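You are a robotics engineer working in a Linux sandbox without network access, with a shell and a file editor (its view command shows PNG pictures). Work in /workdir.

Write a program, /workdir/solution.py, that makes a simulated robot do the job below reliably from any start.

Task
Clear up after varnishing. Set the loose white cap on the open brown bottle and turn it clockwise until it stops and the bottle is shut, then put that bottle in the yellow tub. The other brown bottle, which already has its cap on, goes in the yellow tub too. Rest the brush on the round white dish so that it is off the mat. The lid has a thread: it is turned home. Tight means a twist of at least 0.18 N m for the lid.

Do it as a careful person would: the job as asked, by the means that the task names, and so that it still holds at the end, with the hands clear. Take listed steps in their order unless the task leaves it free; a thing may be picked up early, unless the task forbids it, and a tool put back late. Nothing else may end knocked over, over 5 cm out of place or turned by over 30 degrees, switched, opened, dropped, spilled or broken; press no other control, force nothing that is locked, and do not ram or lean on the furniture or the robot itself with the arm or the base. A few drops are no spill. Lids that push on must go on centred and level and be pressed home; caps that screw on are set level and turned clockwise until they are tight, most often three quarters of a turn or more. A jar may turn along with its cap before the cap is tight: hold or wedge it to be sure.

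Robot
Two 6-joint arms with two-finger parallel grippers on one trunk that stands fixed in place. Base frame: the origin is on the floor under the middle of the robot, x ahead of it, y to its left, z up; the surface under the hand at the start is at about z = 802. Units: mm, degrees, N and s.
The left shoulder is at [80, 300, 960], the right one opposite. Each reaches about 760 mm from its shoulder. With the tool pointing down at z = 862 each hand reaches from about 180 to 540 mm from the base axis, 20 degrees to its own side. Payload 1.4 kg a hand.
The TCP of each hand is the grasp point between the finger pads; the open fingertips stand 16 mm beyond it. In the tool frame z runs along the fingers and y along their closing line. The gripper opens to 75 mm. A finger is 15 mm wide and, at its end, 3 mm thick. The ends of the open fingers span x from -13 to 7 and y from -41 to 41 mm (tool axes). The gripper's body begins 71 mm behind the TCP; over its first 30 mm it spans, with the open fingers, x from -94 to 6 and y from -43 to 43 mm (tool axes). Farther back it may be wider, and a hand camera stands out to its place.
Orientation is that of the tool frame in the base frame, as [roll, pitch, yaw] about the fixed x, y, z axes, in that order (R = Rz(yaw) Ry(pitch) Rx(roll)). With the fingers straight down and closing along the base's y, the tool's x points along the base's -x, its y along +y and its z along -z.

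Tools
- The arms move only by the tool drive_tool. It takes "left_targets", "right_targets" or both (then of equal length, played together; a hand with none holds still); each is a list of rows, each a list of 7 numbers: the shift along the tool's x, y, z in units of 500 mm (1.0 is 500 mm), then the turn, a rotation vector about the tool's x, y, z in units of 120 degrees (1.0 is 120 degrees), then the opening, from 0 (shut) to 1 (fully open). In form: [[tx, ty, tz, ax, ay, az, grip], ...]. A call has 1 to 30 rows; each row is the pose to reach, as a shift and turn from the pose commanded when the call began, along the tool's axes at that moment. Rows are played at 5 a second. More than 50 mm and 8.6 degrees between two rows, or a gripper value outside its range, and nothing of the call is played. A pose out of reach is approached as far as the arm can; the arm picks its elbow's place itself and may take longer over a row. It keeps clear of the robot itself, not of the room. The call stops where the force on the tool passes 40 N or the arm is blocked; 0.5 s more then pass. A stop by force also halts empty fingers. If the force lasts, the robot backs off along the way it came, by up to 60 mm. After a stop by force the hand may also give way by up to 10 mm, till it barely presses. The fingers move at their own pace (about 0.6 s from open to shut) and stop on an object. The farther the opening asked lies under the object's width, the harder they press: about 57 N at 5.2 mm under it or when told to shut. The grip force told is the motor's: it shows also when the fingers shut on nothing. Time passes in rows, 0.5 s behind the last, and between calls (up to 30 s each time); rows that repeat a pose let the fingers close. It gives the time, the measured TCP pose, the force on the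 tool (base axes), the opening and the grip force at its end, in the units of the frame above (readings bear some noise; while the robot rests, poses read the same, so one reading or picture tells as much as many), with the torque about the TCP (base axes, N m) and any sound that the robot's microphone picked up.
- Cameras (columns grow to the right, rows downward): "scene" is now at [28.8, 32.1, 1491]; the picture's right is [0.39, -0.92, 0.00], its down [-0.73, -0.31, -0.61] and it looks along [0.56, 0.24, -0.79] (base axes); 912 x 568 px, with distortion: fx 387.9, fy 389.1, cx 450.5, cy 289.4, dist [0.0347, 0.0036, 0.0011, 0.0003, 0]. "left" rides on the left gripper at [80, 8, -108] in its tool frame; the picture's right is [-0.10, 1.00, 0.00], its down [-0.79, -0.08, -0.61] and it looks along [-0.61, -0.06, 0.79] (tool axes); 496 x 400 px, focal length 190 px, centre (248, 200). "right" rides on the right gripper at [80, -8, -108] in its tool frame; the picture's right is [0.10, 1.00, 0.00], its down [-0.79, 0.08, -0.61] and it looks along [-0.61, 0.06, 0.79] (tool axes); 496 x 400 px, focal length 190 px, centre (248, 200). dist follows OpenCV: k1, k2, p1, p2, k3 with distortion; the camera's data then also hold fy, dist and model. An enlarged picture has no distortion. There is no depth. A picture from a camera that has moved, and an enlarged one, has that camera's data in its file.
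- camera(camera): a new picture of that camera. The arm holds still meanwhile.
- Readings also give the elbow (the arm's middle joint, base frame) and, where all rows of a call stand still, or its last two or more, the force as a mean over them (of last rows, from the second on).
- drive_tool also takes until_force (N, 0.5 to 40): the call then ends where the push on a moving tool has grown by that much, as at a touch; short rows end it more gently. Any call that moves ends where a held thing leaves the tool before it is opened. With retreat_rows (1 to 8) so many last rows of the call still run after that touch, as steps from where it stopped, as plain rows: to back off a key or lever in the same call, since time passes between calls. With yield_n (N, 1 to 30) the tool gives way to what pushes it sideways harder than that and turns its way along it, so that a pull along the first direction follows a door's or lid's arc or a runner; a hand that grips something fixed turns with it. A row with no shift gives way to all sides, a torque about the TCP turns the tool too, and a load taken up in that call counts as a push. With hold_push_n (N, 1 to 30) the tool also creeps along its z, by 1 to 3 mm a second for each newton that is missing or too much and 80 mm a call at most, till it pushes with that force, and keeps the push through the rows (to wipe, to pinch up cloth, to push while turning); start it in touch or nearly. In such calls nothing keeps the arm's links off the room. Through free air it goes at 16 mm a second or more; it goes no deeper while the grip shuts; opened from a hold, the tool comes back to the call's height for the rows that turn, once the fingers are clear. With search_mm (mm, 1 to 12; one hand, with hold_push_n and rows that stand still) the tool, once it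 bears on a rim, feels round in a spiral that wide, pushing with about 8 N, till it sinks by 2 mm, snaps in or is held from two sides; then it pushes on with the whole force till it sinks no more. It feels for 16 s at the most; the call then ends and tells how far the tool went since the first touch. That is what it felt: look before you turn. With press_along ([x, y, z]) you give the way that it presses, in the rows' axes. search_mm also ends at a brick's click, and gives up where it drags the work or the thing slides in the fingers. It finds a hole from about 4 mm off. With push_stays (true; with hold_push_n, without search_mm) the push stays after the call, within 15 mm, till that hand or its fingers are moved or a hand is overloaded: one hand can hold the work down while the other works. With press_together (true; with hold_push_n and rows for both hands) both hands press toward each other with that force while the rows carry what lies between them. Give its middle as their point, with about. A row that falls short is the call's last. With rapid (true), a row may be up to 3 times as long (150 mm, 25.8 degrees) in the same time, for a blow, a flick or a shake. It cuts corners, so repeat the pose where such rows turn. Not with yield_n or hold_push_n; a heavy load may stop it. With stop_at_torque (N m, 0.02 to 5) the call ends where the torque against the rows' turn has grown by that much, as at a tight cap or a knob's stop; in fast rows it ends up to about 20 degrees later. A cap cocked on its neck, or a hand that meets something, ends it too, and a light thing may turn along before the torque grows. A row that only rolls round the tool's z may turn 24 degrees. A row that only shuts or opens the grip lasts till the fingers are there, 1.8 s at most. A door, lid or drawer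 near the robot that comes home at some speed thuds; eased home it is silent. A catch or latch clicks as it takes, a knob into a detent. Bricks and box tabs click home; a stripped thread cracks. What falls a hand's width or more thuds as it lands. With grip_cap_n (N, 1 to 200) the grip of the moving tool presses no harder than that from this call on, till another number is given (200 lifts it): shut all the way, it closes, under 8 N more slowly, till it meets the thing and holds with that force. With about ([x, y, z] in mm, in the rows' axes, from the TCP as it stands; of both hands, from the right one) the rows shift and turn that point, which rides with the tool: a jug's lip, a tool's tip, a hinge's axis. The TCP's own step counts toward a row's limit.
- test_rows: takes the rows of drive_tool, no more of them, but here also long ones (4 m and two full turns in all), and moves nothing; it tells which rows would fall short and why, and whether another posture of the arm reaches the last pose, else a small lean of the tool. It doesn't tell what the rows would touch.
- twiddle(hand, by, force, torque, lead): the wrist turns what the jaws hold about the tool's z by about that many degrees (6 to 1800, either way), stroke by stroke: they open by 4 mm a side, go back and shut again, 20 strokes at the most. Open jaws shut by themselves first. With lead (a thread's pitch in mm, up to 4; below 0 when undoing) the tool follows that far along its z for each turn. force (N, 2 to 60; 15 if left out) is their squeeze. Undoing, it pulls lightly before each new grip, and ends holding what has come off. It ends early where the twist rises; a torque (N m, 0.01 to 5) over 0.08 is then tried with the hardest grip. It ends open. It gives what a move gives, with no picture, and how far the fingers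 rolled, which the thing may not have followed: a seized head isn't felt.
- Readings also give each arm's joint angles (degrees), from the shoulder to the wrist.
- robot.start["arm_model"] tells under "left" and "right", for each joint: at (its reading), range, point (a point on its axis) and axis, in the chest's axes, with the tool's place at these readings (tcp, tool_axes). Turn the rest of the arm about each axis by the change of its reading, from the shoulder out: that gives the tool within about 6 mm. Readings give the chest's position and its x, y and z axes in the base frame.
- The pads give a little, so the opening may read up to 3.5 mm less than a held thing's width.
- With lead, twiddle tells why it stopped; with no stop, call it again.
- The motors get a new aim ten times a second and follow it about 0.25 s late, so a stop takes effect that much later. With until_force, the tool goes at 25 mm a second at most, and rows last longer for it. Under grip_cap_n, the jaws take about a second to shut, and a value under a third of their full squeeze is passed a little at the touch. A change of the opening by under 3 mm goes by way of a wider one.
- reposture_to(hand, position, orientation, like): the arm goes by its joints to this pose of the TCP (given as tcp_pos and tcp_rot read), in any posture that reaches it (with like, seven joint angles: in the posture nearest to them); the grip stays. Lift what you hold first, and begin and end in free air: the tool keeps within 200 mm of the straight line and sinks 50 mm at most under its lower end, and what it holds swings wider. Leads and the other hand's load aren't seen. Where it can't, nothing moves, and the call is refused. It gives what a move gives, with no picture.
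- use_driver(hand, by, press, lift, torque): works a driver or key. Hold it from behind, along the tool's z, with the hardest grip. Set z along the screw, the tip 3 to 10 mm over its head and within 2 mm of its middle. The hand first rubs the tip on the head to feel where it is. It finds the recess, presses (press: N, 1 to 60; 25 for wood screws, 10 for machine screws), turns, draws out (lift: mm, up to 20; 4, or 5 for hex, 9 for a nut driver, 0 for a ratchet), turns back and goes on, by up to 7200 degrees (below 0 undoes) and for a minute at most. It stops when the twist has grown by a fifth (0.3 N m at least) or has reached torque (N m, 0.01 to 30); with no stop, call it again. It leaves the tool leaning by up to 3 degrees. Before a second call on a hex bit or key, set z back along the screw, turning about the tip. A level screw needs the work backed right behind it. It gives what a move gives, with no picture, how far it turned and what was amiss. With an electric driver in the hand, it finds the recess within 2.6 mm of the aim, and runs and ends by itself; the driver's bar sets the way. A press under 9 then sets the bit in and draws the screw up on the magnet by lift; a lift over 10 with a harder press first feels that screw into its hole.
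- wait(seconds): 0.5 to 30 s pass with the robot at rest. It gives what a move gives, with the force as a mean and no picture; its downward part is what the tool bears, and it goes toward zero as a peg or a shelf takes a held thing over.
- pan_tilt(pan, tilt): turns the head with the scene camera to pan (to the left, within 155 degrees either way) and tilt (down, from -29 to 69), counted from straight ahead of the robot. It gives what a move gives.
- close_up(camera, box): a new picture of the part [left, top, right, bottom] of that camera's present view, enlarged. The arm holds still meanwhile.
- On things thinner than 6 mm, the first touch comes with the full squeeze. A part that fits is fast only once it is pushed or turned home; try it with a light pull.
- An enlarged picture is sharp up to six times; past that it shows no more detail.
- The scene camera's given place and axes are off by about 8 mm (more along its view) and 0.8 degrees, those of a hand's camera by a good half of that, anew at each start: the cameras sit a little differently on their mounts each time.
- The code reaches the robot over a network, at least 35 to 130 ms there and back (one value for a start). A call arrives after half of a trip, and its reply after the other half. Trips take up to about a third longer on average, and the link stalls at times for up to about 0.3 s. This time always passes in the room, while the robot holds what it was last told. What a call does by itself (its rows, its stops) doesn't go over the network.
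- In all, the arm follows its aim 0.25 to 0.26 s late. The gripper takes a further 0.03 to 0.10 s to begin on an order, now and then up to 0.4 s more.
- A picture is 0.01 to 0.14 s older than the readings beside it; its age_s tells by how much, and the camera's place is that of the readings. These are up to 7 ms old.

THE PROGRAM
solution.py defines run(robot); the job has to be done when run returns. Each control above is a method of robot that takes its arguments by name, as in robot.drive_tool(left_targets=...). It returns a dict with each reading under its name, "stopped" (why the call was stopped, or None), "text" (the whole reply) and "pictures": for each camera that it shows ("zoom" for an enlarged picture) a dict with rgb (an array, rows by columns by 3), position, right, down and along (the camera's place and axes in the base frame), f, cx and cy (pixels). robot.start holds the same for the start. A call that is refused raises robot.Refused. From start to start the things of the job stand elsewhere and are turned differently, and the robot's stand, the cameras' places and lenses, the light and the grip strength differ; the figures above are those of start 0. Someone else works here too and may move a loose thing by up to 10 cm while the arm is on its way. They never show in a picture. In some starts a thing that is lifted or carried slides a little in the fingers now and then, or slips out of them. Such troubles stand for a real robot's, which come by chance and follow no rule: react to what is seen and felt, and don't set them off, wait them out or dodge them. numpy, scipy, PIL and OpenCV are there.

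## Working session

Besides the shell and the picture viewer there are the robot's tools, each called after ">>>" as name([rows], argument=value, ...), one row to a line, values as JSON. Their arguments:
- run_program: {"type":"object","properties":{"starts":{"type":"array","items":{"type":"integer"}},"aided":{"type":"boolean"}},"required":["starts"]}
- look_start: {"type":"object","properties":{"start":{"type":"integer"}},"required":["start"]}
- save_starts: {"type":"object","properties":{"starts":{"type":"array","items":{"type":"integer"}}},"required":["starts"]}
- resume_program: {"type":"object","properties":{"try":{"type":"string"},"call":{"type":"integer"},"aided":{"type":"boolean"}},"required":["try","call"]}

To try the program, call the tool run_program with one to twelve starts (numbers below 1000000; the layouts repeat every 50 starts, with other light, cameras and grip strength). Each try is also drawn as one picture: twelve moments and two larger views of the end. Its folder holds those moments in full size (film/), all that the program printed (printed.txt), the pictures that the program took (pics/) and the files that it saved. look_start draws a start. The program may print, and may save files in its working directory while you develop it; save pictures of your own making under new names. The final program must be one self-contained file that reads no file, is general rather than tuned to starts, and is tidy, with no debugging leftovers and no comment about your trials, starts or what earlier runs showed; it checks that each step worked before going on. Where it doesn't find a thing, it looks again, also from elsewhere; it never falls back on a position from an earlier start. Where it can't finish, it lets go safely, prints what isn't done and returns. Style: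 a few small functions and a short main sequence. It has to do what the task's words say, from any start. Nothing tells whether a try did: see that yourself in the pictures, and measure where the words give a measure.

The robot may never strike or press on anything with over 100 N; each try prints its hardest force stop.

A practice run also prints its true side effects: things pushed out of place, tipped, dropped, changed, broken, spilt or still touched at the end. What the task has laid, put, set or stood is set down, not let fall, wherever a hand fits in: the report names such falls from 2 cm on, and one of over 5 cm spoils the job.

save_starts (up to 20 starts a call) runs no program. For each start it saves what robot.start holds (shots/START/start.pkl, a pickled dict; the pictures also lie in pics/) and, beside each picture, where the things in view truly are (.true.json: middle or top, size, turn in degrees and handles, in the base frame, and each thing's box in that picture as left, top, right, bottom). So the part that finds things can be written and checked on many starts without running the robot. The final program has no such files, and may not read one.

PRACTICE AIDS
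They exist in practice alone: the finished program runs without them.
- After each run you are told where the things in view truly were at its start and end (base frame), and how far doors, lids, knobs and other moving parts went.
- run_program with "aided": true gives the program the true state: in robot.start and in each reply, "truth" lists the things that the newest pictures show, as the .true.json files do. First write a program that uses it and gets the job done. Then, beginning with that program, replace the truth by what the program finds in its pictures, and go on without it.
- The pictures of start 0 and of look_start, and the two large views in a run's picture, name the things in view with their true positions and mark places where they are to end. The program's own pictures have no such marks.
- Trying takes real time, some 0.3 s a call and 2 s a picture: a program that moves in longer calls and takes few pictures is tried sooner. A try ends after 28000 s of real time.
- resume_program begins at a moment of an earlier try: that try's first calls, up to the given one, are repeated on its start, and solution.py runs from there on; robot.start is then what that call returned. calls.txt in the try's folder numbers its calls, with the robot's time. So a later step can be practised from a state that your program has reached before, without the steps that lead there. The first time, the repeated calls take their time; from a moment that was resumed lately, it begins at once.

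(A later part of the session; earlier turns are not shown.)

```bash
cd /workdir && cat src/b_vision.py
```

```text
# ---------------------------------------------------------------- the things, as convex coloured parts

def lathe(*rings, core=(0.0, 0.0)):
    """Points of a solid given by (height, radius) rings, drawn round a rectangle of half-sizes core."""
    angles = (np.arange(48) + 0.5) * np.pi / 24
    circle = np.c_[np.cos(angles), np.sin(angles)]
    return np.vstack([np.c_[circle * radius + np.sign(circle) * core, np.full(48, height)] for height, radius in rings])


def slab(*stations):
    """Points of a flat, slightly sloping piece given by (x, half-width) stations."""
    return np.array([(x, side * half, z + x / 22) for x, half in stations for side in (-1, 1) for z in (6.0, 10.0)])


def bottle_body(shoulder):
    return lathe((0, 19), (2, 20.1), (shoulder, 20.1), (shoulder + 3, 19.6), (shoulder + 6, 18.2), (shoulder + 16, 11.5))


def cap_body(foot):
    return lathe((foot, 13), (foot + 10, 13), (foot + 11, 12))


COLLAR = lathe((63.5, 13), (65, 13))
SHAPES = {
    'open bottle': [('brown', bottle_body(47)), ('white', COLLAR), ('brown', lathe((65, 10.1), (76, 10.1)))],
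    'capped bottle': [('brown', bottle_body(47)), ('white', np.vstack([COLLAR, cap_body(69)]))],
    'other bottle': [('brown', bottle_body(40)), ('white', cap_body(61))],
    'cap': [('grey', cap_body(0)), ('white', lathe((10.1, 12.9), (11, 12)))],
    'held cap': [('shaded', cap_body(0))],
    'tub': [('yellow', lathe((0, 6), (4.5, 13.3), (53.3, 13.3), (55, 11.6), core=(51.7, 36.7)))],
    'dish': [('white', lathe((0, 36.2), (28, 42), (29, 41)))],
    'brush': [('wood', slab((-85, 2), (-81, 8), (-72, 10.8), (-62, 11.7), (-50, 11), (-21, 7.2))),
              ('wood', slab((-21, 7.2), (-2, 14), (11.5, 18)))],
}
BULKS = {'open bottle': (0, 0, 20, 76), 'capped bottle': (0, 0, 20, 80), 'other bottle': (0, 0, 20, 72),
         'cap': (0, 0, 13, 11), 'tub': (52, 37, 13, 55), 'dish': (0, 0, 42, 29), 'brush': (75, 9, 10, 13)}
HEADINGS = {'tub': range(0, 180, 15), 'brush': range(0, 360, 12)}
FALLEN = {'fallen capped bottle': 'capped bottle', 'fallen other bottle': 'other bottle'}
LYING = shift(-40, 0, 20) @ turn('y', 90)
SHAPES.update({name: [(colour, apply(LYING, part)) for colour, part in SHAPES[FALLEN[name]]] for name in FALLEN})
BULKS.update(dict.fromkeys(FALLEN, (20, 0, 20, 40)))
HEADINGS.update(dict.fromkeys(FALLEN, range(0, 360, 15)))
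PALE = {'white': 1.6, 'shaded': 1.35, 'grey': 1.1}
CONTRAST = {'brown': (1, 0, -1), 'wood': (1, 0, -0.6), 'yellow': (0, 1, -1), **dict.fromkeys(PALE, (0, 0, 0.5))}
LABELS = {colour: label for label, colour in enumerate(CONTRAST, 1)}


def distance(points, name, frame):
    """About how far the points lie outside the thing."""
    long, wide, radius, height = BULKS[name]
    local = apply(inv(frame), points)
    aside = norm(np.maximum(np.abs(local[..., :2]) - (long, wide), 0), axis=-1) - radius
    if name == 'tub':
        aside = np.abs(aside + 2) - 2
    return np.maximum(aside, np.abs(local[..., 2] - height / 2) - height / 2)


def has_colour(colour, rgb):
    """Which of the values, given in units of the mat's grey, are of that colour."""
    r, g, b = np.moveaxis(rgb, -1, 0)
    if colour in PALE:
        return (b > PALE[colour]) & (r < 1.35 * b)
    if colour == 'wood':
        return (r > 1.13 * b) & (r - b > 0.2) & (g < 1.8 * b)
    if colour == 'yellow':
        return (g > 1.5 * b) & (g - b > 0.25) & (g - b > 0.64 * (r - b))
    return (r > 1.35 * b) & (r - b > 0.2) & (g - b < 0.64 * (r - b))


# ---------------------------------------------------------------- pictures

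def camera_frame(picture):
    frame = shift(*picture['position'])
    frame[:3, :3] = np.c_[picture['right'], picture['down'], picture['along']]
    return frame


class View:
    """An undistorted picture in units of the mat's grey, with the camera that took it."""

    def __init__(self, picture, eye):
        self.eye, self.given = eye, camera_frame(picture)
        self.frame = eye.true_frame(self.given)
        self.f = np.array([picture['f'], picture.get('fy', picture['f'])])
        self.centre = np.array([picture['cx'], picture['cy']]) - 0.5
        image = np.asarray(picture['rgb'], np.float32)
        if 'dist' in picture:
            lens = np.array([[self.f[0], 0, self.centre[0]], [0, self.f[1], self.centre[1]], [0, 0, 1]])
            image = cv2.undistort(image, lens, np.array(picture['dist'], float))
        self.size = np.array(image.shape[1::-1])
        image = cv2.GaussianBlur(image, (0, 0), 0.6)
        self.image = image / self.mat_grey(image)
        self.masks = {colour: has_colour(colour, self.image).astype(np.float32) for colour in CONTRAST}

    def mat_grey(self, image):
        pixels = np.mgrid[0:self.size[0]:4, 0:self.size[1]:4].reshape(2, -1).T
        values = image[pixels[:, 1], pixels[:, 0]] + 0.5
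        plain = values.max(1) < 1.4 * values.min(1)
        on_mat = plain & in_work_area(self.on_level(pixels, TABLE))
        values = values[on_mat] if on_mat.sum() > 100 else values
        return np.median(values[values[:, 1] < 2.2 * np.percentile(values[:, 1], 35)], axis=0)

    def project(self, points, frame=None):
        local = apply(inv(self.frame if frame is None else frame), points)
        return local[..., :2] / np.maximum(local[..., 2:], 1.0) * self.f + self.centre

    def rays(self, pixels):
        return np.insert((pixels - self.centre) / self.f, 2, 1, axis=-1) @ self.frame[:3, :3].T

    def on_level(self, pixels, z):
        """Where the rays through these pixels meet the level z."""
        rays = self.rays(pixels)
        return self.frame[:3, 3] + rays * ((z - self.frame[2, 3]) / np.minimum(rays[..., 2:], -1e-3))

    def slide(self, point, pixels, height):
        """The least shift that moves the point by these pixels, with height mm upward counted as 20 mm sideways."""
        ray, sight = self.rays(self.project(point) + pixels), point - self.frame[:3, 3]
        weighed = ray * (1, 1, (20 / height) ** 2)
        return ray * (weighed @ sight) / (weighed @ ray) - sight

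    def sample(self, pixels):
        return cv2.remap(self.image, pixels.astype(np.float32), None, cv2.INTER_LINEAR, borderMode=cv2.BORDER_REPLICATE)

    def holds(self, pixels, margin=0):
        return np.all((pixels >= margin) & (pixels < self.size - margin), axis=-1)

    def scale(self, point):
        """Pixels per mm at that point."""
        return self.f[0] / max(apply(inv(self.frame), point)[2], 30.0)


def in_work_area(points):
    return (points[..., 0] > 190) & (points[..., 0] < 900) & (np.abs(points[..., 1]) < 570)


def skin(name, frame):
    return apply(frame, np.vstack([part for _, part in SHAPES[name]]))


def middle(name, frame):
    points = skin(name, np.eye(4))
    return apply(frame, (points.min(0) + points.max(0)) / 2)


def outlines(view, name, frame):
    """For each part its colour, and the corners of its outline in the thing's frame and in the picture.

    A bottle's white parts are left out where they are seen against the room instead of the mat.
    """
    found = []
    for colour, points in SHAPES[name]:
        sight = apply(frame, points.mean(0)) - view.frame[:3, 3]
        if colour == 'white' and 'bottle' in name and sight[2] > -0.16 * norm(sight):
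            continue
        pixels = view.project(apply(frame, points))
        hull = cv2.convexHull(pixels.astype(np.float32), returnPoints=False).ravel()
        found.append((colour, points[hull], pixels[hull]))
    return found


def match(view, name, frame, reach=0, height=0.01):
    """How well the thing fits the picture (1 at best), and its frame after the best slide of up to reach pixels.

    Grey parts count for nothing here, since they may look like the mat.
    """
    parts = outlines(view, name, frame)
    centre = middle(name, frame)
    band = max(2, int(5 * view.scale(centre)))
    corners = np.vstack([pixels for _, _, pixels in parts])
    low = np.floor(corners.min(0)).astype(int) - band
    size = np.ceil(corners.max(0)).astype(int) + band - low
    if np.any(size > 2 * view.size):
        return -1.0, frame
    drawn = np.zeros(size[::-1], np.uint8)
    for colour, _, pixels in parts:
        cv2.fillConvexPoly(drawn, np.round((pixels - low) * 16).astype(np.int32), LABELS[colour], shift=4)
    telling = (cv2.dilate(drawn, np.ones((2 * band - 1,) * 2, np.uint8)) > 0) & (drawn != LABELS['grey'])
    window = shift(*(reach - low))[:2, [0, 1, 3]]
    scores = 0
    for colour in {colour for colour, _, _ in parts} - {'grey'}:
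        mask = cv2.warpAffine(view.masks[colour], window, tuple(size + 2 * reach), flags=cv2.INTER_NEAREST)
        wanted = np.where(drawn == LABELS[colour], 1.0, -0.6 * telling).astype(np.float32)
        scores = scores + cv2.matchTemplate(mask, wanted, cv2.TM_CCORR)
    _, best, _, place = cv2.minMaxLoc(scores)
    frame = shift(*view.slide(centre, np.subtract(place, reach), height)) @ frame
    return best / np.count_nonzero(drawn * telling), frame


def find_edges(view, name, frame, reach):
    """Points of the outline with their normals and the edges within reach mm; and what share has an edge."""
    parts = outlines(view, name, frame)
    reach = max(2.5, reach * view.scale(middle(name, frame)))
    steps = np.arange(-reach - 2, reach + 2.1, 0.5)
    found, count = [], 0
    for index, (colour, points, pixels) in enumerate(parts):
        sides = np.roll(pixels, -1, 0) - pixels
        ends = np.cumsum(norm(sides, axis=1))
        along = (np.arange(48) + 0.5) / 48 * ends[-1]
        k = np.searchsorted(ends, along)
        part = 1 - ((ends[k] - along) / norm(sides[k], axis=1))[:, None]
        points = points[k] + part * (np.roll(points, -1, 0)[k] - points[k])
        pixels = view.project(apply(frame, points))
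        normals = sides[k][:, ::-1] * (1, -1) / norm(sides[k], axis=1)[:, None]
        line = view.sample(pixels[:, None] + steps[:, None] * normals[:, None])
        level = line @ CONTRAST[colour]
        drop = (level[:, 2:-6] + level[:, 3:-5] - level[:, 5:-3] - level[:, 6:-2]) / 2
        inside = has_colour(colour, 1.5 * line[:, :-8]) | has_colour(colour, 1.5 * line[:, 1:-7])
        peak = (drop * inside * (1 - 0.4 * (steps[4:-4] / reach) ** 2)).argmax(1).clip(1, drop.shape[1] - 2)
        before, top, after = (drop[np.arange(48), peak + d] for d in (-1, 0, 1))
        offset = steps[4 + peak] + 0.25 * (before - after) / np.minimum(before - 2 * top + after, -1e-6)
        shown = view.holds(pixels, 3)
        for _, _, cover in parts[index + 1:]:
            shown &= [cv2.pointPolygonTest(cover.astype(np.float32), tuple(pixel), True) < -1 for pixel in pixels]
        good = shown & (top > 0.08) & (top >= np.maximum(before, after)) & inside[np.arange(48), peak]
        found.append(np.c_[points, normals, pixels + offset[:, None] * normals][good])
        count += shown.sum()
    return np.vstack(found), sum(map(len, found)) / max(count, 1)


def edge_gaps(view, edges, frame, camera=None):
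    """How far, in pixels, the thing's outline lies outside the edges that were found."""
    return np.sum((view.project(apply(frame, edges[:, :3]), camera) - edges[:, 5:]) * edges[:, 3:5], axis=1)


def refine(view, name, frame, freedom, reaches=(6, 2.5, 1.2, 0.7)):
    """Fit the thing to the picture's edges; freedom says how far it may shift and turn about the base axes."""
    def moved(change):
        return shift(*centre) @ nudge(change[:6] * freedom) @ shift(*-centre) @ frame

    def misfit(change):
        return np.r_[soften((edge_gaps(view, edges, moved(change)) + change[6] / 2) / noise), change]

    centre, change = middle(name, frame), np.zeros(7)
    for reach in reaches:
        edges, _ = find_edges(view, name, moved(change), reach)
        if len(edges) >= 8:
            noise = max(0.4, 0.15 * reach * view.scale(centre))
            change = least_squares(misfit, change, max_nfev=12).x
    return moved(change)


def soften(errors):
    """Errors whose squares grow only slowly, so that stray edges count for little."""
    return np.sign(errors) * np.sqrt(np.log1p(errors ** 2))


def leeway(name, height, lean=0):
    return np.array([20, 20, height, lean, lean, 20 if name in HEADINGS else 0])


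def quality(view, name, frame):
    """How well both the colours and the edges bear the thing out (1 at best)."""
    return min(match(view, name, frame)[0], find_edges(view, name, frame, 1.5)[1])


def search(view, name):
    """The places on the mat where the picture shows something like the thing, as (score, frame), best first."""
    colour = next(colour for colour, _ in SHAPES[name] if colour != 'grey')
    mask = cv2.morphologyEx(view.masks[colour], cv2.MORPH_CLOSE, np.ones((3, 3))).astype(np.uint8)
    _, _, stats, centres = cv2.connectedComponentsWithStats(mask)
    found = []
    for (_, _, width, height, area), pixel in zip(stats[1:], centres[1:]):
        poses = [turn('z', heading) for heading in HEADINGS.get(name, [0])]
        point = view.on_level(pixel, TABLE + middle(name, poses[0])[2])
        frames = [shift(*point - middle(name, pose)) @ pose for pose in poses]
        expected = sum(cv2.contourArea(p.astype(np.float32)) for _, _, p in outlines(view, name, frames[0]))
        if in_work_area(point) and 0.15 * expected < area < 12 * expected:
            _, frame = max((match(view, name, f, int(max(width, height) // 2)) for f in frames), key=lambda m: m[0])
            frame = refine(view, name, frame, leeway(name, 0.3))
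            found.append((quality(view, name, frame), frame))
    return sorted([(score, frame) for score, frame in found if in_work_area(frame[:3, 3])], key=lambda m: -m[0])


def spot(view, name, frame, reach, height, lean=0, least=0.5):
    """The thing's frame as the view shows it within reach mm of the given one, or None."""
    centre = middle(name, frame)
    if not view.holds(view.project(centre), 5):
        return None
    _, frame = match(view, name, frame, int(reach * view.scale(centre)) + 1, height)
    frame = refine(view, name, frame, leeway(name, height, lean))
    return frame if quality(view, name, frame) > least else None
```

```bash
cd /workdir && cat src/d_sensing.py src/e_planning.py
```

```text
# ---------------------------------------------------------------- finding the things

THINGS = ('tub', 'open bottle', 'other bottle', 'dish', 'brush', 'cap')
GUISES = [('tub',), ('dish',), ('other bottle', 'fallen other bottle'), ('brush',),
          ('open bottle', 'capped bottle', 'fallen capped bottle'), ('cap',)]


def standing(x, y, heading=0.0):
    return shift(x, y, TABLE) @ turn('z', heading)


def explained(cell, view, name, frame):
    """Whether the line of sight to that frame passes through another thing."""
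    pixel = view.project(middle(name, frame))
    sight = np.array([view.on_level(pixel, TABLE + height) for height in range(1, 80, 4)])
    guises = next(guises for guises in GUISES if name in guises)
    others = [other for other in cell.things if other not in guises and (other, HOMES.get(name)) != ('tub', 'tub')]
    return any(distance(sight, other, cell.things[other]).min() < 0 for other in others)


def close_by(view, frame):
    return norm((frame - view.frame)[:3, 3]) < 250


def hints(cell, view, name):
    """Frames at which the view may show the thing, each with its credit: first where it was, then elsewhere."""
    if name in cell.things:
        frame = spot(view, name, cell.things[name], 10, 2 if close_by(view, cell.things[name]) else 0.3, least=0.25)
        if frame is not None:
            yield 0.2, frame
    for score, frame in search(view, name):
        if score > 0.15 and not explained(cell, view, name, frame):
            yield 0, frame


def levelled(view, name, frame, level):
    """The frame, slid along the line of sight to that level."""
    centre = middle(name, frame)
    return shift(*view.on_level(view.project(centre), centre[2] - frame[2, 3] + level) - centre) @ frame


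def find(cell, view, name):
    """Check the view's hints of the thing in enlarged pictures; return the best (score, picture, frame) or None."""
    best = 0.6, None, None
    for credit, hint in itertools.islice(hints(cell, view, name), 4):
        close = view.eye.zoom(view, skin(name, hint))
        near = close_by(view, hint) and name != 'brush'
        _, frame = match(close, name, hint, 10, 3 if near else 0.01)
        frame = refine(close, name, frame, leeway(name, 3 if near else 8))
        if name == 'tub' and frame[:, 0] @ cell.things.get(name, frame)[:, 0] < 0:
            frame = frame @ turn('z', 180)
        score = credit + quality(close, name, frame) + 0.2 * in_tub(cell, name, hint)
        print(f'      {view.eye.name} {name} credit {credit} score {score:.2f} z {frame[2, 3] - hint[2, 3]:.1f}', hint[:2, 3])  # DEV
        if score > best[0]:
            best = score, close, frame if near else levelled(close, name, frame, hint[2, 3])
        if score > 0.75:
            break
    return best if best[1] else None


def apart(name, frame, other):
    """How far the thing has to move to get from one frame to the other."""
    if name not in HEADINGS:
        return norm((frame - other)[:, 3])
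    return norm(skin(name, frame) - skin(name, other), axis=1).max()


def note(cell, name, frame):
    """Note the thing's new frame, and take along what stands in the tub."""
    if name == 'tub' and name in cell.things:
        for bottle in [thing for thing in (*BOTTLES, *FALLEN) if at_home(cell, thing)]:
            cell.things[bottle] = frame @ inv(cell.things[name]) @ cell.things[bottle]
    cell.things[name] = frame


def learn_from(cell, view, name, frame):
    """Improve the estimates of the camera and of the thing from the thing's edges in the view."""
    def misfit():
        camera = view.eye.true_frame(view.given) @ nudge(cell.belief['jitter'])
        return edge_gaps(view, edges, standing(*cell.belief[name]), camera) / noise

    edges, _ = find_edges(view, name, frame, 1.5)
    blur = 0.25 + 0.25 * view.scale(middle(name, frame))
    edges = edges[np.abs(edge_gaps(view, edges, frame)) < 2 * blur]
    noise = blur * np.sqrt(len(edges) / 8)
    if len(edges) < 15 or not cell.belief.learn([view.eye.name, name, 'jitter'], misfit):
        return False
    view.frame = view.eye.true_frame(view.given)
    cell.things.update({thing: standing(*cell.belief[thing]) for thing in cell.things})
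    return True


def learn_all(cell, view):
    """Learn from each known thing in a hand's view; return how many served."""
    cell.belief.assume('jitter', 0, [0.6, 0.6, 0.6, 0.12, 0.12, 0.12])
    count = 0
    for name in list(cell.things):
        frame = spot(view, name, cell.things[name], 25 if count else 60, 8)
        count += frame is not None and learn_from(cell, view, name, frame)
    return count


def survey(cell, view):
    """Add to the known things those that the view shows."""
    cell.belief.assume('jitter', 0, [0.3, 0.3, 0.3, 0.03, 0.03, 0.03])
    for name in THINGS:
        found = None if name in cell.things else find(cell, view, name)
        if found:
            _, close, frame = found
            cell.things[name] = frame
            cell.belief.assume(name, [*frame[:2, 3], bearing(frame[:, 0])], [99, 99, 20 if name in HEADINGS else 0.01])
            learn_from(cell, close, name, refine(close, name, frame, leeway(name, 8)))
            view.frame = close.frame


def mat_edge(view):
    """The y at which the dark mat ends on the right."""
    places = np.mgrid[520:850:10, -100:-700:-5, TABLE:TABLE + 1].T[0]
    pale = np.percentile(view.sample(view.project(places))[..., 1], 25, axis=1) > 1.5
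    return places[pale, 0, 1].max(initial=-700)


def fingertip(view, point):
    """The pixel of the black fingertip that stands against something pale near that point."""
    corner = np.round(view.project(point)).astype(int) - 45
    window = view.sample(np.mgrid[0:90, 0:110].T + corner).mean(2)
    limit = window.min() + 0.3 * (np.median(window[:40]) - window.min())
    dark = cv2.morphologyEx((window <= limit).astype(np.uint8), cv2.MORPH_OPEN, np.ones((3, 3)))
    _, labels, stats, _ = cv2.connectedComponentsWithStats(dark)
    rows, columns = np.nonzero(labels == 1 + stats[1:, cv2.CC_STAT_AREA].argmax())
    return corner + (columns[rows < rows.min() + 3].mean(), rows.min() - 0.5)


def learn_fingertips(cell, arm):
    """Learn how the hand's camera sits from where it sees the open fingertips."""
    def misfit():
        return (view.project(apply(arm.frame(), tips), arm.true_frame(view.given)) - seen).ravel() / 0.7

    view = View(cell.call('close_up', camera=arm.name, box=[168, 120, 328, 249])['pictures']['zoom'], arm)
    tips = np.array([[5.0, side * (arm.read('finger_gap') / 2 + 1.1), 16] for side in (-1, 1)])
    seen = np.array([fingertip(view, tip) for tip in apply(arm.frame(), tips)])
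    return cell.belief.learn([arm.name], misfit, 16)


# ---------------------------------------------------------------- getting to know the robot

FIXTURE_GAP, NEAR_GROUND = 45, np.array([(410, -150), (410, 150)])
WALL_VIEWS = [(330, 16, 1130, -8, 78), (330, 16, 1130, 2, 78), (330, 16, 1130, -18, 72)]
MAT_VIEWS = [(260, 32, 1020, 0, 20), (400, 18, 980, 60, 10), (400, 50, 980, -60, 10), (480, 30, 960, 0, 40)]


def inward(arm, polar):
    """A pose given about the shoulder, with its angles counted toward the robot's middle."""
    return arm.unpolar(np.multiply(polar, [1, -arm.sign, 1, -arm.sign, 1]))


def glide(arm, pose):
    """Move through the air; from the shoulder and back, swing inward to pass the fixtures beside the mat."""
    ends = [arm.polar(arm.pose()), arm.polar(pose)]
    swing = -arm.sign * max(20, *[-arm.sign * end[1] for end in ends])
    lane = [arm.unpolar([end[0], swing, *end[2:]]) for end in ends]
    arm.go(*lane * int((ends[0][0] < 200) != (ends[1][0] < 200)), pose)


def tucked(arm, swing):
    return arm.unpolar((180, swing, 1010, 0, 25))


def park(arm):
    """Draw the hand up and back to the shoulder; the left one also swings out of the head's sight."""
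    parked = tucked(arm, 55 if arm.name == 'left' else 0)
    if norm(arm.pose()[:3] - parked[:3]) > 20:
        rise(arm)
        glide(arm, parked)


def clear_way(cell, arm=None):
    for other in cell.arms:
        if other is not arm:
            park(other)


def calibrate(cell, arm):
    for polar in WALL_VIEWS:
        glide(arm, inward(arm, polar))
        if learn_fingertips(cell, arm):
            break
        print('   no fingertips')  # DEV
    for polar in MAT_VIEWS:
        glide(arm, inward(arm, polar))
        view = arm.look()
        print('learned', arm.name, learn_all(cell, view))  # DEV
        survey(cell, view)


def get_ready(cell):
    """Find the things and learn the robot's errors from them; start over if something was moved meanwhile."""
    for arm in cell.arms:
        arm.rest()
        rise(arm)
        arm.go(tucked(arm, arm.polar(arm.pose())[1]))
        park(arm)
    cell.call('pan_tilt', pan=0, tilt=56)
    for _ in range(3):
        cell.forget()
        survey(cell, cell.head.look())
        in_sight = list(cell.things)
        for arm in cell.arms[::-1]:
            calibrate(cell, arm)
            park(arm)
            print(cell.belief[arm.name])  # DEV
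        cell.ground = [frame[:2, 3] for frame in cell.things.values()] + list(NEAR_GROUND)
        view = cell.head.look()
        cell.right_limit = min([mat_edge(view)] + [y - 25 for _, y in cell.ground]) - FIXTURE_GAP
        print('right limit', cell.right_limit)  # DEV
        if all(spot(view, name, cell.things[name], 1, 1, least=0.3) is not None for name in in_sight):
            break


def sweep(cell):
    """Views of the mat: the head's, and then each hand's from several places."""
    yield cell.head.look()
    for arm in cell.arms:
        clear_way(cell, arm)
        for polar in MAT_VIEWS:
            glide(arm, inward(arm, polar))
            yield arm.look()


def identify(cell, view, guises):
    """Note the thing in the guise that fits the view best; return whether any does."""
    best = 0, None, None
    for guise in sorted(guises, key=lambda guise: guise not in cell.things):
        found = find(cell, view, guise) if best[0] < 0.85 else None
        if found and found[0] > best[0]:
            best = found[0], guise, found[2]
    _, name, frame = best
    if name:
        print(f'   stock {name} moved {apart(name, frame, cell.things.get(name, frame)):.1f}', frame[:3, 3])  # DEV
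        for guise in set(guises) - {name}:
            cell.things.pop(guise, None)
        note(cell, name, frame)
    return name is not None


def take_stock(cell):
    """Park the hands and find each thing anew, if need be from elsewhere; forget what is nowhere to be seen."""
    clear_way(cell)
    wanted = GUISES
    for view in sweep(cell):
        wanted = [guises for guises in wanted if (guises != ('cap',) or 'open bottle' in cell.things)
                  and not identify(cell, view, guises)]
        if not wanted:
            break
    print('   unseen', wanted)  # DEV
    for name in set(sum(wanted, ())) - {'tub', 'dish'}:
        cell.things.pop(name, None)
    clear_way(cell)
# ---------------------------------------------------------------- choosing grips and places

BOTTLES = 'capped bottle', 'other bottle'
HOMES = {'cap': 'open bottle', 'brush': 'dish', **dict.fromkeys((*BOTTLES, *FALLEN), 'tub')}
GRIPS = {'cap': [(0, 0.5, 26)], 'capped bottle': [(0, 67, 26)], 'other bottle': [(0, 59, 26)],
         'brush': [(20, 1, 38), (-62, 1, 22)], **dict.fromkeys(FALLEN, [(-14, 8, 40)])}
TILTS = (10, 20, 30, 37, 44, 50, 58, 65, 72)
FINGER_END = (6.5, 0, 16)
EASY_ROOM = np.array([10, 10, 60, 15, 40, 40])
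STAND = 205, 1015
NECK, TUB_FLOOR, DISH_RIM = 76, 4, 29
RISE = shift(0, 0, 65)
LEAN = 20
FIRST_TURN = [turn('z', -angle) for angle in range(15, 91, 15)]


def hand_points(gap):
    """Points on the fingers, the gripper's body and, last, the camera, in the tool frame."""
    fingers = [(x, side * (gap / 2 + thick), 16 - 87 * back) for back in np.linspace(0, 1, 9) for side in (-1, 1)
               for thick in (0, 3 + 17 * back) for x in np.linspace(7, -8 - 86 * back, 2 + int(6 * back))]
    body = itertools.product(np.linspace(-94, 7, 6), np.linspace(-55, 55, 7), [-75])
    camera = itertools.product((20, 45, 70, 95), (-20, 0, 20), (-100, -125))
    return np.array([*fingers, *body, *camera])


HAND_BULK = hand_points(50)


def hold(height, tilt, along=0, heading=0):
    """The frame of a thing in the tool's, if the leaning fingers come down to that height on it."""
    finger_end = shift(along, 0, height) @ turn('z', heading) @ shift(tilt / 8 - 5) @ turn('y', 180 - tilt)
    return shift(*FINGER_END) @ inv(finger_end)


def righting_hold(name):
    """The hold on a fallen bottle's cap from which a quarter turn of the wrist stands it up."""
    return hold(10, -18, BULKS[FALLEN[name]][3] - 48)


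def holding(frame, held):
    """The hand's pose at which the held thing has that frame."""
    return tool_pose(frame @ inv(held))


def turned(places):
    return [(cost, frame @ turn('z', angle)) for cost, frame in places for angle in range(0, 360, 15)]


def tightness(room):
    return (max(22 - room, 0) / 8) ** 2


def strain(arm, tool):
    """How awkward the tool frame is for the arm: near its limits, twisted, or swung out toward the fixtures."""
    joints = arm.joints_for(tool)
    room = np.minimum(joints - JOINT_LOW, JOINT_HIGH - joints)
    elbow, wrist = (link[:3, 3] for link in chain(arm.base, joints)[2:4])
    if room.min() < 4 or (wrist[0] < STAND[0] and wrist[2] < STAND[1]):
        return np.inf
    outward = max(arm.sign * joints[0] + 10, 0)
    bulk = np.vstack([apply(tool, HAND_BULK), np.linspace(elbow, wrist, 5) - (0, 40, 0)])
    rightmost = bulk[bulk[:, 0] > 250, 1].min(initial=0)
    return (np.sum((np.maximum(EASY_ROOM - room, 0) / 25) ** 2) + norm(joints[4:] / 90) ** 2 + (outward / 20) ** 2
            + tightness(rightmost - arm.cell.right_limit))


def clearance(cell, points, but):
    return min([distance(points, name, frame).min() for name, frame in cell.things.items() if name not in but] + [99])


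def crowding(cell, tool, gap, but):
    """How near the hand comes to the things, and its camera to the mat (0 if it is well clear)."""
    points = apply(tool, hand_points(gap))
    room = min(clearance(cell, points, but), points[-24:, 2].min() - TABLE)
    return np.inf if room < 4 else tightness(room)


def best_place(cell, arm, held, places, gap, but, moves=(RISE,)):
    """Of the (cost, frame) places for a held thing, the one where the hand is best off, also after the moves."""
    def tools(frame):
        return [frame @ move @ inv(held) for move in (np.eye(4), *moves)]

    ahead = [(cost, frame) for cost, frame in places if abs(arm.polar(holding(frame, held))[3]) < 115]
    rated = [(cost + max(strain(arm, tool) for tool in tools(frame)), frame) for cost, frame in ahead]
    best = np.inf, None
    for cost, frame in sorted(rated, key=lambda place: place[0]):
        if cost >= best[0]:
            break
        cost += max(crowding(cell, tool, gap, but) for tool in tools(frame))
        best = min(best, (cost, frame), key=lambda place: place[0])
    return best


def nearest_arm(cell, frame):
    return min(cell.arms, key=lambda arm: norm(frame[:2, 3] - arm.base[:2, 3]))


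def in_tub(cell, name, frame):
    if HOMES.get(name) != 'tub' or 'tub' not in cell.things:
        return False
    x, y, _ = apply(inv(cell.things['tub']), middle(name, frame))
    return abs(x) < 55 and abs(y) < 40


def at_home(cell, name):
    """Whether the bottle is known to be in the tub, or the brush to lie across the dish."""
    if name not in cell.things or HOMES[name] not in cell.things:
        return False
    x, y, z = apply(inv(cell.things[HOMES[name]]), middle(name, cell.things[name]))
    return z > DISH_RIM - 4 and np.hypot(x, y) < 75 if name == 'brush' else in_tub(cell, name, cell.things[name])


def tub_places(cell, name):
    """Places on the tub's floor; those to one side, as the arm comes, leave room for the next bottle."""
    tub, places = cell.things['tub'], []
    approach = turn('z', -bearing(tub[:2, 3] - nearest_arm(cell, tub).base[:2, 3]))
    for cost, long, wide in ((0, 32, 15), (1.5, 38, 23)):
        for x, y in itertools.product((-long, -long / 2, 0, long / 2, long), (-wide, wide)):
            frame = tub @ shift(x, y, TUB_FLOOR)
            room = clearance(cell, apply(frame, [0, 0, 30]), (name, 'tub')) - 20
            aside = abs(apply(approach, (frame - tub)[:3, 3])[1])
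            if room > 3:
                places.append((cost + (max(15 - room, 0) / 8) ** 2 + (45 - aside) / 20, frame))
    return places


def home_places(cell, name):
    if name == 'cap':
        return turned([(0, cell.things['open bottle'] @ shift(0, 0, NECK))])
    if name == 'brush':
        return [(0, frame @ shift(-15)) for _, frame in turned([(0, cell.things['dish'] @ shift(0, 0, DISH_RIM))])]
    return turned(tub_places(cell, name))


def free_places(cell, name):
    """Free places on the mat between where things have stood, best where the next grip can take the thing on."""
    def off_reach(spot):
        return abs(norm(spot - base) - (400 if name in FALLEN else 490)) / 50

    def righting(frame):
        return min(max(best_place(cell, arm, righting_hold(name), [(0, frame @ turn('z', error))], 50, [name])[0]
                       for error in (-10, 10)) for arm in cell.arms)

    base = nearest_arm(cell, cell.things[HOMES[name]]).base[:2, 3]
    spots = {tuple(np.round((a + (b - a) * part) / 30) * 30)
             for a, b in itertools.combinations(cell.ground, 2) for part in np.linspace(0, 1, 7)}
    long, wide, radius, _ = BULKS[name]
    places = []
    for cost, frame in turned([(off_reach(spot), standing(*spot)) for spot in sorted(spots, key=off_reach)]):
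        room = clearance(cell, apply(frame, np.linspace((-long, 0, 5), (long, 0, 5), 5)), [name]) - wide - radius
        if room > 20 and len(places) < 400:
            places.append((cost + max(70 - room, 0) / 20 + (righting(frame) if name in FALLEN else 0), frame))
    return places


def goal_finder(cell, name, home):
    """A function that gives a grip's best (cost, frame) for the thing: at its home, or else on the mat."""
    moves, but = [RISE], [name]
    if not home:
        places = free_places(cell, name)
    elif name in FALLEN:
        places = [(cost, frame @ inv(LYING)) for cost, frame in free_places(cell, FALLEN[name])]
        moves = [LYING @ RISE @ inv(LYING)]
    else:
        places, but = home_places(cell, name), [name, HOMES[name]]
        moves += [turn('y', -LEAN), *FIRST_TURN[1::2]] * (name == 'cap')
    return lambda arm, held, width: best_place(cell, arm, held, places, width + 15, but, moves)


def grips(name, home):
    """The (held, width) ways to grip the thing."""
    if name in FALLEN and home:
        return [(righting_hold(name), 26)]
    return [(hold(height, tilt, along, heading), width) for along, height, width in GRIPS[name]
            for tilt in TILTS for heading in ((0, 180) if name in HEADINGS else (0,))]


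def plan_grip(cell, name, arms, starts):
    """The best (arm, held, width, start frame) to take the thing home by, or else to move it on.

    After setbacks the costs are blurred, so that a grip that fails isn't chosen again and again.
    """
    blur = np.random.default_rng(cell.setbacks)
    for home in (True, False):
        best_goal, plans = goal_finder(cell, name, home), []
        for arm, (held, width) in itertools.product(arms, grips(name, home)):
            cost, start = best_place(cell, arm, held, starts, width + 24, [name])
            cost += blur.uniform(0, 0.6 * cell.setbacks)
            if cost < np.inf:
                plans.append((cost + best_goal(arm, held, width)[0], arm, held, width, start))
        best = min(plans, key=lambda plan: plan[0], default=[np.inf])
        if best[0] < (12 if home else np.inf):
            return best[1:]
    raise Trouble(f'no hand can get at the {name}')
```

```bash
cd /workdir; ls exp; cat exp/e_hook.py exp/e_lev.py; cat dev.py; cat t56.py t57.py t58.py
```

```text
e1.py
e2.py
e3.py
e4.py
e5.py
e6.py
e7.py
e8.py
e_fall.py
e_hook.py
e_lev.py
e_sync.py
head.py
import glob


def run(robot):
    robot = dev.Log(robot)
    cell = Cell(robot)
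    robot.cell = cell
    now = cell.arms[0].read_frame()
    path = min(glob.glob('/workdir/runs/02[14]_start*/over.pkl'), key=lambda p: norm(pickle.load(open(p, 'rb'))[3][0][0] - now))
    print(path)
    load_state(cell, path)
    arm = next(arm for arm in cell.arms if arm.load)
    goal = placed_as(cell.things['open bottle'] @ shift(0, 0, NECK), turn('z', 15 * round(bearing((arm.frame() @ arm.load[1])[:, 0]) / 15)))
    seat_cap(cell, arm, goal)
import glob


def tell(cell, arm, rim, tag):
    T = {t['name']: t for t in cell.now['truth'] if t['name'] in ('lid', 'varnish bottle') and norm(np.array(t['centre'][:2]) - rim[:2, 3]) < 35}
    c, b = T['lid'], T['varnish bottle']
    print(tag, 'believed foot', (inv(rim) @ arm.frame() @ arm.load[1])[:3, 3], 'cap', c['centre'], c['foot_top_z'], c['tilt'], 'bottle', b['centre'], b['foot_top_z'], b['tilt'], b['yaw'], 'Fz', arm.read('wrist_force')[2])


def hook_cap(arm, rim):
    def pose(lean, along, depth):
        return holding(rim @ shift(along - 11, 0, -depth) @ turn('y', -lean) @ shift(11), arm.load[1])

    cell = arm.cell
    arm.go(pose(LEAN, -5, -8), step=20)
    arm.settle(pose(LEAN, -5, 1), 1.2)
    tell(cell, arm, rim, 'low')
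    arm.go(pose(LEAN, 3.5, 0), step=4)
    tell(cell, arm, rim, 'slid')
    for lean, depth in [(15, 0), (11, 0), (8, 0), (5, 0), (2.5, 0), (0, 0), (0, 1), (0, 2), (0, 3), (0, 4), (0, 5)]:
        arm.go(pose(lean, 3, depth), step=10)
        tell(cell, arm, rim, f'{lean} {depth}')
    return True


def run(robot):
    robot = dev.Log(robot)
    cell = Cell(robot)
    robot.cell = cell
    now = cell.arms[0].read_frame()
    path = min(glob.glob('/workdir/runs/0[23][014]_start*/over.pkl'), key=lambda p: norm(pickle.load(open(p, 'rb'))[3][0][0] - now))
    print(path)
    load_state(cell, path)
    arm = next(arm for arm in cell.arms if arm.load)
    goal = placed_as(cell.things['open bottle'] @ shift(0, 0, NECK), turn('z', 15 * round(bearing((arm.frame() @ arm.load[1])[:, 0]) / 15)))
    seat_cap(cell, arm, goal)
import numpy as np, cv2, pickle, json, time
from scipy.spatial.transform import Rotation as Rot
def Rx(a): return Rot.from_euler('x',a,degrees=True).as_matrix()
def Ry(a): return Rot.from_euler('y',a,degrees=True).as_matrix()
def Rz(a): return Rot.from_euler('z',a,degrees=True).as_matrix()
DOWN=np.diag([-1.,1,-1])
SG={'left':-1,'right':1}
UP,FORE,BEND,WR=264.0,252.2,13.75,73.9
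OFF=np.array([44.,0,166.4])
def fk(side,q):
    s=SG[side]; q1,q2,q4,q5,q6,q7=q
    A=Rz(s*q1); z=np.array([0,0,1.])
    W=np.array([60,-300*s,960.])+A@(np.array([20,0,0])+UP*Ry(q2)@z+FORE*Ry(q2+q4-BEND)@z+WR*Ry(q2+q4+q5)@z)
    R=A@Ry(q2+q4+q5-180)@Rx(-s*(q6-90))@Rz(-s*q7)@DOWN
    return W+R@OFF,R
def ik(side,p,R):
    s=SG[side]; W=p-R@OFF-[60,-300*s,960.]
    a=np.degrees(np.arctan2(W[1],W[0]))
    b,c,d=Rot.from_matrix(Rz(-a)@R@DOWN).as_euler('YXZ',degrees=True)
    r=np.hypot(W[0],W[1])-20+WR*np.sin(np.radians(b)); h=W[2]+WR*np.cos(np.radians(b))
    D=np.hypot(r,h)
    e=np.arccos(np.clip((D*D-UP**2-FORE**2)/(2*UP*FORE),-1,1))
    q2=np.degrees(np.arctan2(r,h)-np.arctan2(FORE*np.sin(e),UP+FORE*np.cos(e)))
    q4=np.degrees(e)+BEND
    return np.array([s*a,q2,q4,b+180-q2-q4,90-s*c,-s*d]),D
def tool(az,tilt=0): return Rz(az)@Ry(-tilt)@DOWN
def Q(r,side): return np.delete(np.array(r[side+'_joint angles']),2)
def pose(r,side): return np.array(r[side+'_tcp_pos']),Rot.from_euler('xyz',r[side+'_tcp_rot'],degrees=True).as_matrix()
def names(tr):
    T={}
    for th in tr:
        n=th['name']
        if n=='varnish bottle': n='open' if th['size'][2]>70 else 'shut'
        if n=='lid': n='cap' if 'cap' not in T and th['centre'][2]<830 else 'lid2'
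        T[{'yellow parts tub':'tub','glue brush':'brush','glue dish':'dish'}.get(n,n)]=th
    return T
def proj(p,X):
    X=np.atleast_2d(X)-p['position']
    x=X@p['right']/(X@p['along']); y=X@p['down']/(X@p['along'])
    if 'dist' in p:
        k1,k2,p1,p2,k3=p['dist']; r2=x*x+y*y; g=1+k1*r2+k2*r2**2+k3*r2**3
        x,y=x*g+2*p1*x*y+p2*(r2+2*x*x), y*g+p1*(r2+2*y*y)+2*p2*x*y
    return np.c_[p['cx']+p['f']*x,p['cy']+p.get('fy',p['f'])*y]
def loadpic(path):
    p=json.load(open(path+'.json'))
    for k in ('position','right','down','along'): p[k]=np.array(p[k])
    p['rgb']=cv2.cvtColor(cv2.imread(path+'.png'),cv2.COLOR_BGR2RGB)
    return p
class Log:
    def __init__(s,robot):
        s.r=robot; s.start=robot.start; s.Refused=robot.Refused; s.n=0; s.f=open('log.pkl','wb'); s.last=robot.start; s.tag=None; s.cell=None
        s.put('start',{},robot.start)
    def put(s,name,kw,r):
        r=dict(r); r['pictures']={k:{a:b for a,b in v.items() if a!='rgb'} for k,v in r.get('pictures',{}).items()}
        pickle.dump((s.n,name,kw,r,s.tag),s.f); s.f.flush()
    def __getattr__(s,name):
        def f(**kw):
            if s.cell: c=s.cell; s.tag=dict(things=dict(c.things),arms={a.name:(a.frame(),a.load) for a in c.arms},mean=c.belief.mean.copy(),slots=dict(c.belief.slots),cpu=time.process_time())
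            s.n+=1; r=getattr(s.r,name)(**kw); s.put(name,kw,r)
            if 'left_tcp_pos' in r: s.last=r
            return r
        return f
def readlog(d):
    out=[]; f=open(d+'/log.pkl','rb')
    while True:
        try: out.append(pickle.load(f))
        except EOFError: return out
class Arm:
    def __init__(s,robot,side):
        s.robot,s.side=robot,side; s.cmd=pose(robot.start,side); s.grip=1.0
    def read(s): return pose(s.robot.last,s.side)
    def to(s,p,R=None,grip=None,step=40,hold=0,**kw):
        p0,R0=s.cmd; R=R0 if R is None else R; p=np.array(p,float)
        if grip is not None: s.grip=grip
        w=Rot.from_matrix(R0.T@R).as_rotvec(degrees=True); d=R0.T@(p-p0)
        n=int(max(1,np.ceil(np.linalg.norm(d)/step),np.ceil(np.linalg.norm(w)/8)))
        rows=[[*(d*k/n/500),*(w*k/n/120),s.grip] for k in range(1,n+1)]
        rows=[[float(x) for x in r] for r in rows+[rows[-1]]*hold]
        r=s.robot.drive_tool(**{s.side+'_targets':rows},**kw)
        s.cmd=(p,R); return r
LIM=np.array([[-148,173],[-88,118],[2,175],[-88,88],[2,178],[-118,118]])
def okq(side,p,R,m=4,Dmax=505):
    q,D=ik(side,np.array(p,float),R)
    return D<Dmax and np.all(q>LIM[:,0]+m) and np.all(q<LIM[:,1]-m)
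def nomcam(side,p,R):
    s=-SG[side]
    al=np.array([-0.61,-0.06*s,0.79]); ri=np.array([-0.10*s,1,0]); al/=np.linalg.norm(al); ri-=al*(al@ri); ri/=np.linalg.norm(ri)
    return dict(position=p+R@[80,8*s,-108],right=R@ri,down=R@np.cross(al,ri),along=R@al,f=189.6,cx=248,cy=200)
def jto(a,q1,grip=None,**kw):
    p0,R0=a.cmd; q0,_=ik(a.side,p0,R0)
    if grip is not None: a.grip=grip
    n=1
    while True:
        P=[fk(a.side,q0+(q1-q0)*k/n) for k in range(n+1)]
        if all(np.linalg.norm(A[0]-B[0])<42 and Rot.from_matrix(A[1].T@B[1]).magnitude()<np.radians(8) for A,B in zip(P,P[1:])): break
        n+=1
    P=P[1:]
    while P:
        p0,R0=a.cmd
        rows=[[*map(float,R0.T@(p-p0)/500),*map(float,Rot.from_matrix(R0.T@R).as_rotvec(degrees=True)/120),a.grip] for p,R in P[:20]]
        r=a.robot.drive_tool(**{a.side+'_targets':rows},**kw); a.cmd=P[:20][-1]; P=P[20:]
    return r
def picmap(d):
    import glob
    fs=[f[:-4] for f in sorted(glob.glob(d+'/pics/*.png'),key=lambda f:int(f.split('/')[-1].split('_')[0])) if not f.split('/')[-1].startswith('000_')]
    ns=[n for n,name,kw,r,tag in readlog(d) if r['pictures'] and n>0]
    return dict(zip(ns,fs))
exec(open('off.py').read())
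def hooks(d):
    L=dev.readlog(d); rows=[]
    for i,(n,name,kw,r,tag) in enumerate(L[:-1]):
        tag=L[i+1][4]
        if not tag or name!='drive_tool': continue
        for s,(fr,ld) in tag['arms'].items():
            if ld and ld[0]=='cap' and 'open bottle' in tag['things']:
                T=truth_of(r)
                if 'cap' not in T or 'open' not in T or s+'_targets' not in kw: continue
                c=np.array(T['cap']['centre']); b=np.array(T['open']['centre'])
                if norm(c-b)>65: continue
                pose=tool_pose(fr); R=turn('z',-pose[3])
                capb=apply(fr@ld[1],[0,0,5.5]); bb=apply(tag['things']['open bottle'],[0,0,38])
                rows.append(dict(n=n,k=len(kw[s+'_targets']),t=apply(R,c-b),cz=c[2]-839,bel=apply(R,capb-bb),ct=T['cap']['tilt'],bt=T['open']['tilt'],pose=pose,F=r[s+'_wrist_force'][2],rad=norm(pose[:2]-(60,-300 if s=='right' else 300))))
    i=0
    while i<len(rows):
        if rows[i]['ct']>15 and rows[i]['bel'][2]>49:
            a=rows[i]; j=i+1
            while j<len(rows) and rows[j]['bel'][0]<-3 and rows[j]['ct']>15: j+=1
            if j>=len(rows): break
            e=rows[j-1]; sl=rows[j]; k=j
            while k+1<len(rows) and rows[k+1]['bel'][2]<49: k+=1
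            print(f"{d[5:]:12s} {a['n']:3d} head {a['pose'][3]:4.0f} tilt {a['pose'][4]-20:3.0f} rad {a['rad']:.0f} | high err {a['t']-a['bel']} | low true z {e['cz']:.0f} xy {e['t'][:2].round(1)} bel {e['bel'].round(1)} F {e['F']:.1f} | slid z {sl['cz']:.0f} bel {sl['bel'].round(1)} bt {sl['bt']} | max bt {max(x['bt'] for x in rows[j:k+1])} end bel z {rows[k]['bel'][2]:.1f}")
            i=k+1
        else: i+=1
for d in sys.argv[1:]: hooks(d)
exec(open('off.py').read())
# hand-back geometry
for d in sys.argv[1:]:
    L=dev.readlog(d); rows=[]
    for i,(n,name,kw,r,tag) in enumerate(L[:-1]):
        tag=L[i+1][4]
        if not tag or name!='drive_tool': continue
        (R,lr),(Lf,ll)=tag['arms']['right'],tag['arms']['left']
        if ll and lr is None and tool_pose(Lf)[4]>78 and tool_pose(R)[4]>8 and 'right_targets' in kw:
            rows.append((n,tool_pose(R),tool_pose(Lf),R,Lf))
    if len(rows)>2:
        a=rows[0]; b=rows[min(len(rows)-2,14)]
        gap=norm(apply(b[3],HAND_BULK)[:,None]-apply(b[4],HAND_BULK)[None],axis=-1)
        far=(HAND_BULK[:,2]<-30)
        print(f"{d[5:]:12s} n {len(rows):2d} right {b[1].round(0)} left head {b[2][3]:.0f} angle {b[1][3]-b[2][3]:.0f} L drift {(b[2]-a[2])[:3].round(1)} gap {gap[np.ix_(far,far)].min():.0f}")
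exec(open('off.py').read())
for d in sys.argv[1:]:
    L=dev.readlog(d); out=[]; last=None
    for i,(n,name,kw,r,tag) in enumerate(L[:-1]):
        tag=L[i+1][4]
        if not tag or name!='drive_tool': continue
        fr,ld=tag['arms']['right']; T=truth_of(r)
        if ld and ld[0]=='cap' and 'open' in T and 'cap' in T and 'right_targets' in kw:
            R=turn('z',-tool_pose(fr)[3]); c=np.array(T['cap']['centre']); b=np.array(T['open']['centre'])
            if last and last[1]>8 and T['cap']['tilt']<last[1]-5:
                out.append(f"{n}: from {last[2].round(1)} bt {last[4]} spin {wrap(T['open']['yaw']-last[0]):4.0f} moved {apply(R,b-last[3]).round(0)} ct {T['cap']['tilt']} bt {T['open']['tilt']}")
            last=T['open']['yaw'],T['cap']['tilt'],apply(R,c-b)+(0,0,b[2]-839),b,T['open']['tilt']
    for o in out: print(f'{d[5:]:12s}',o)
```

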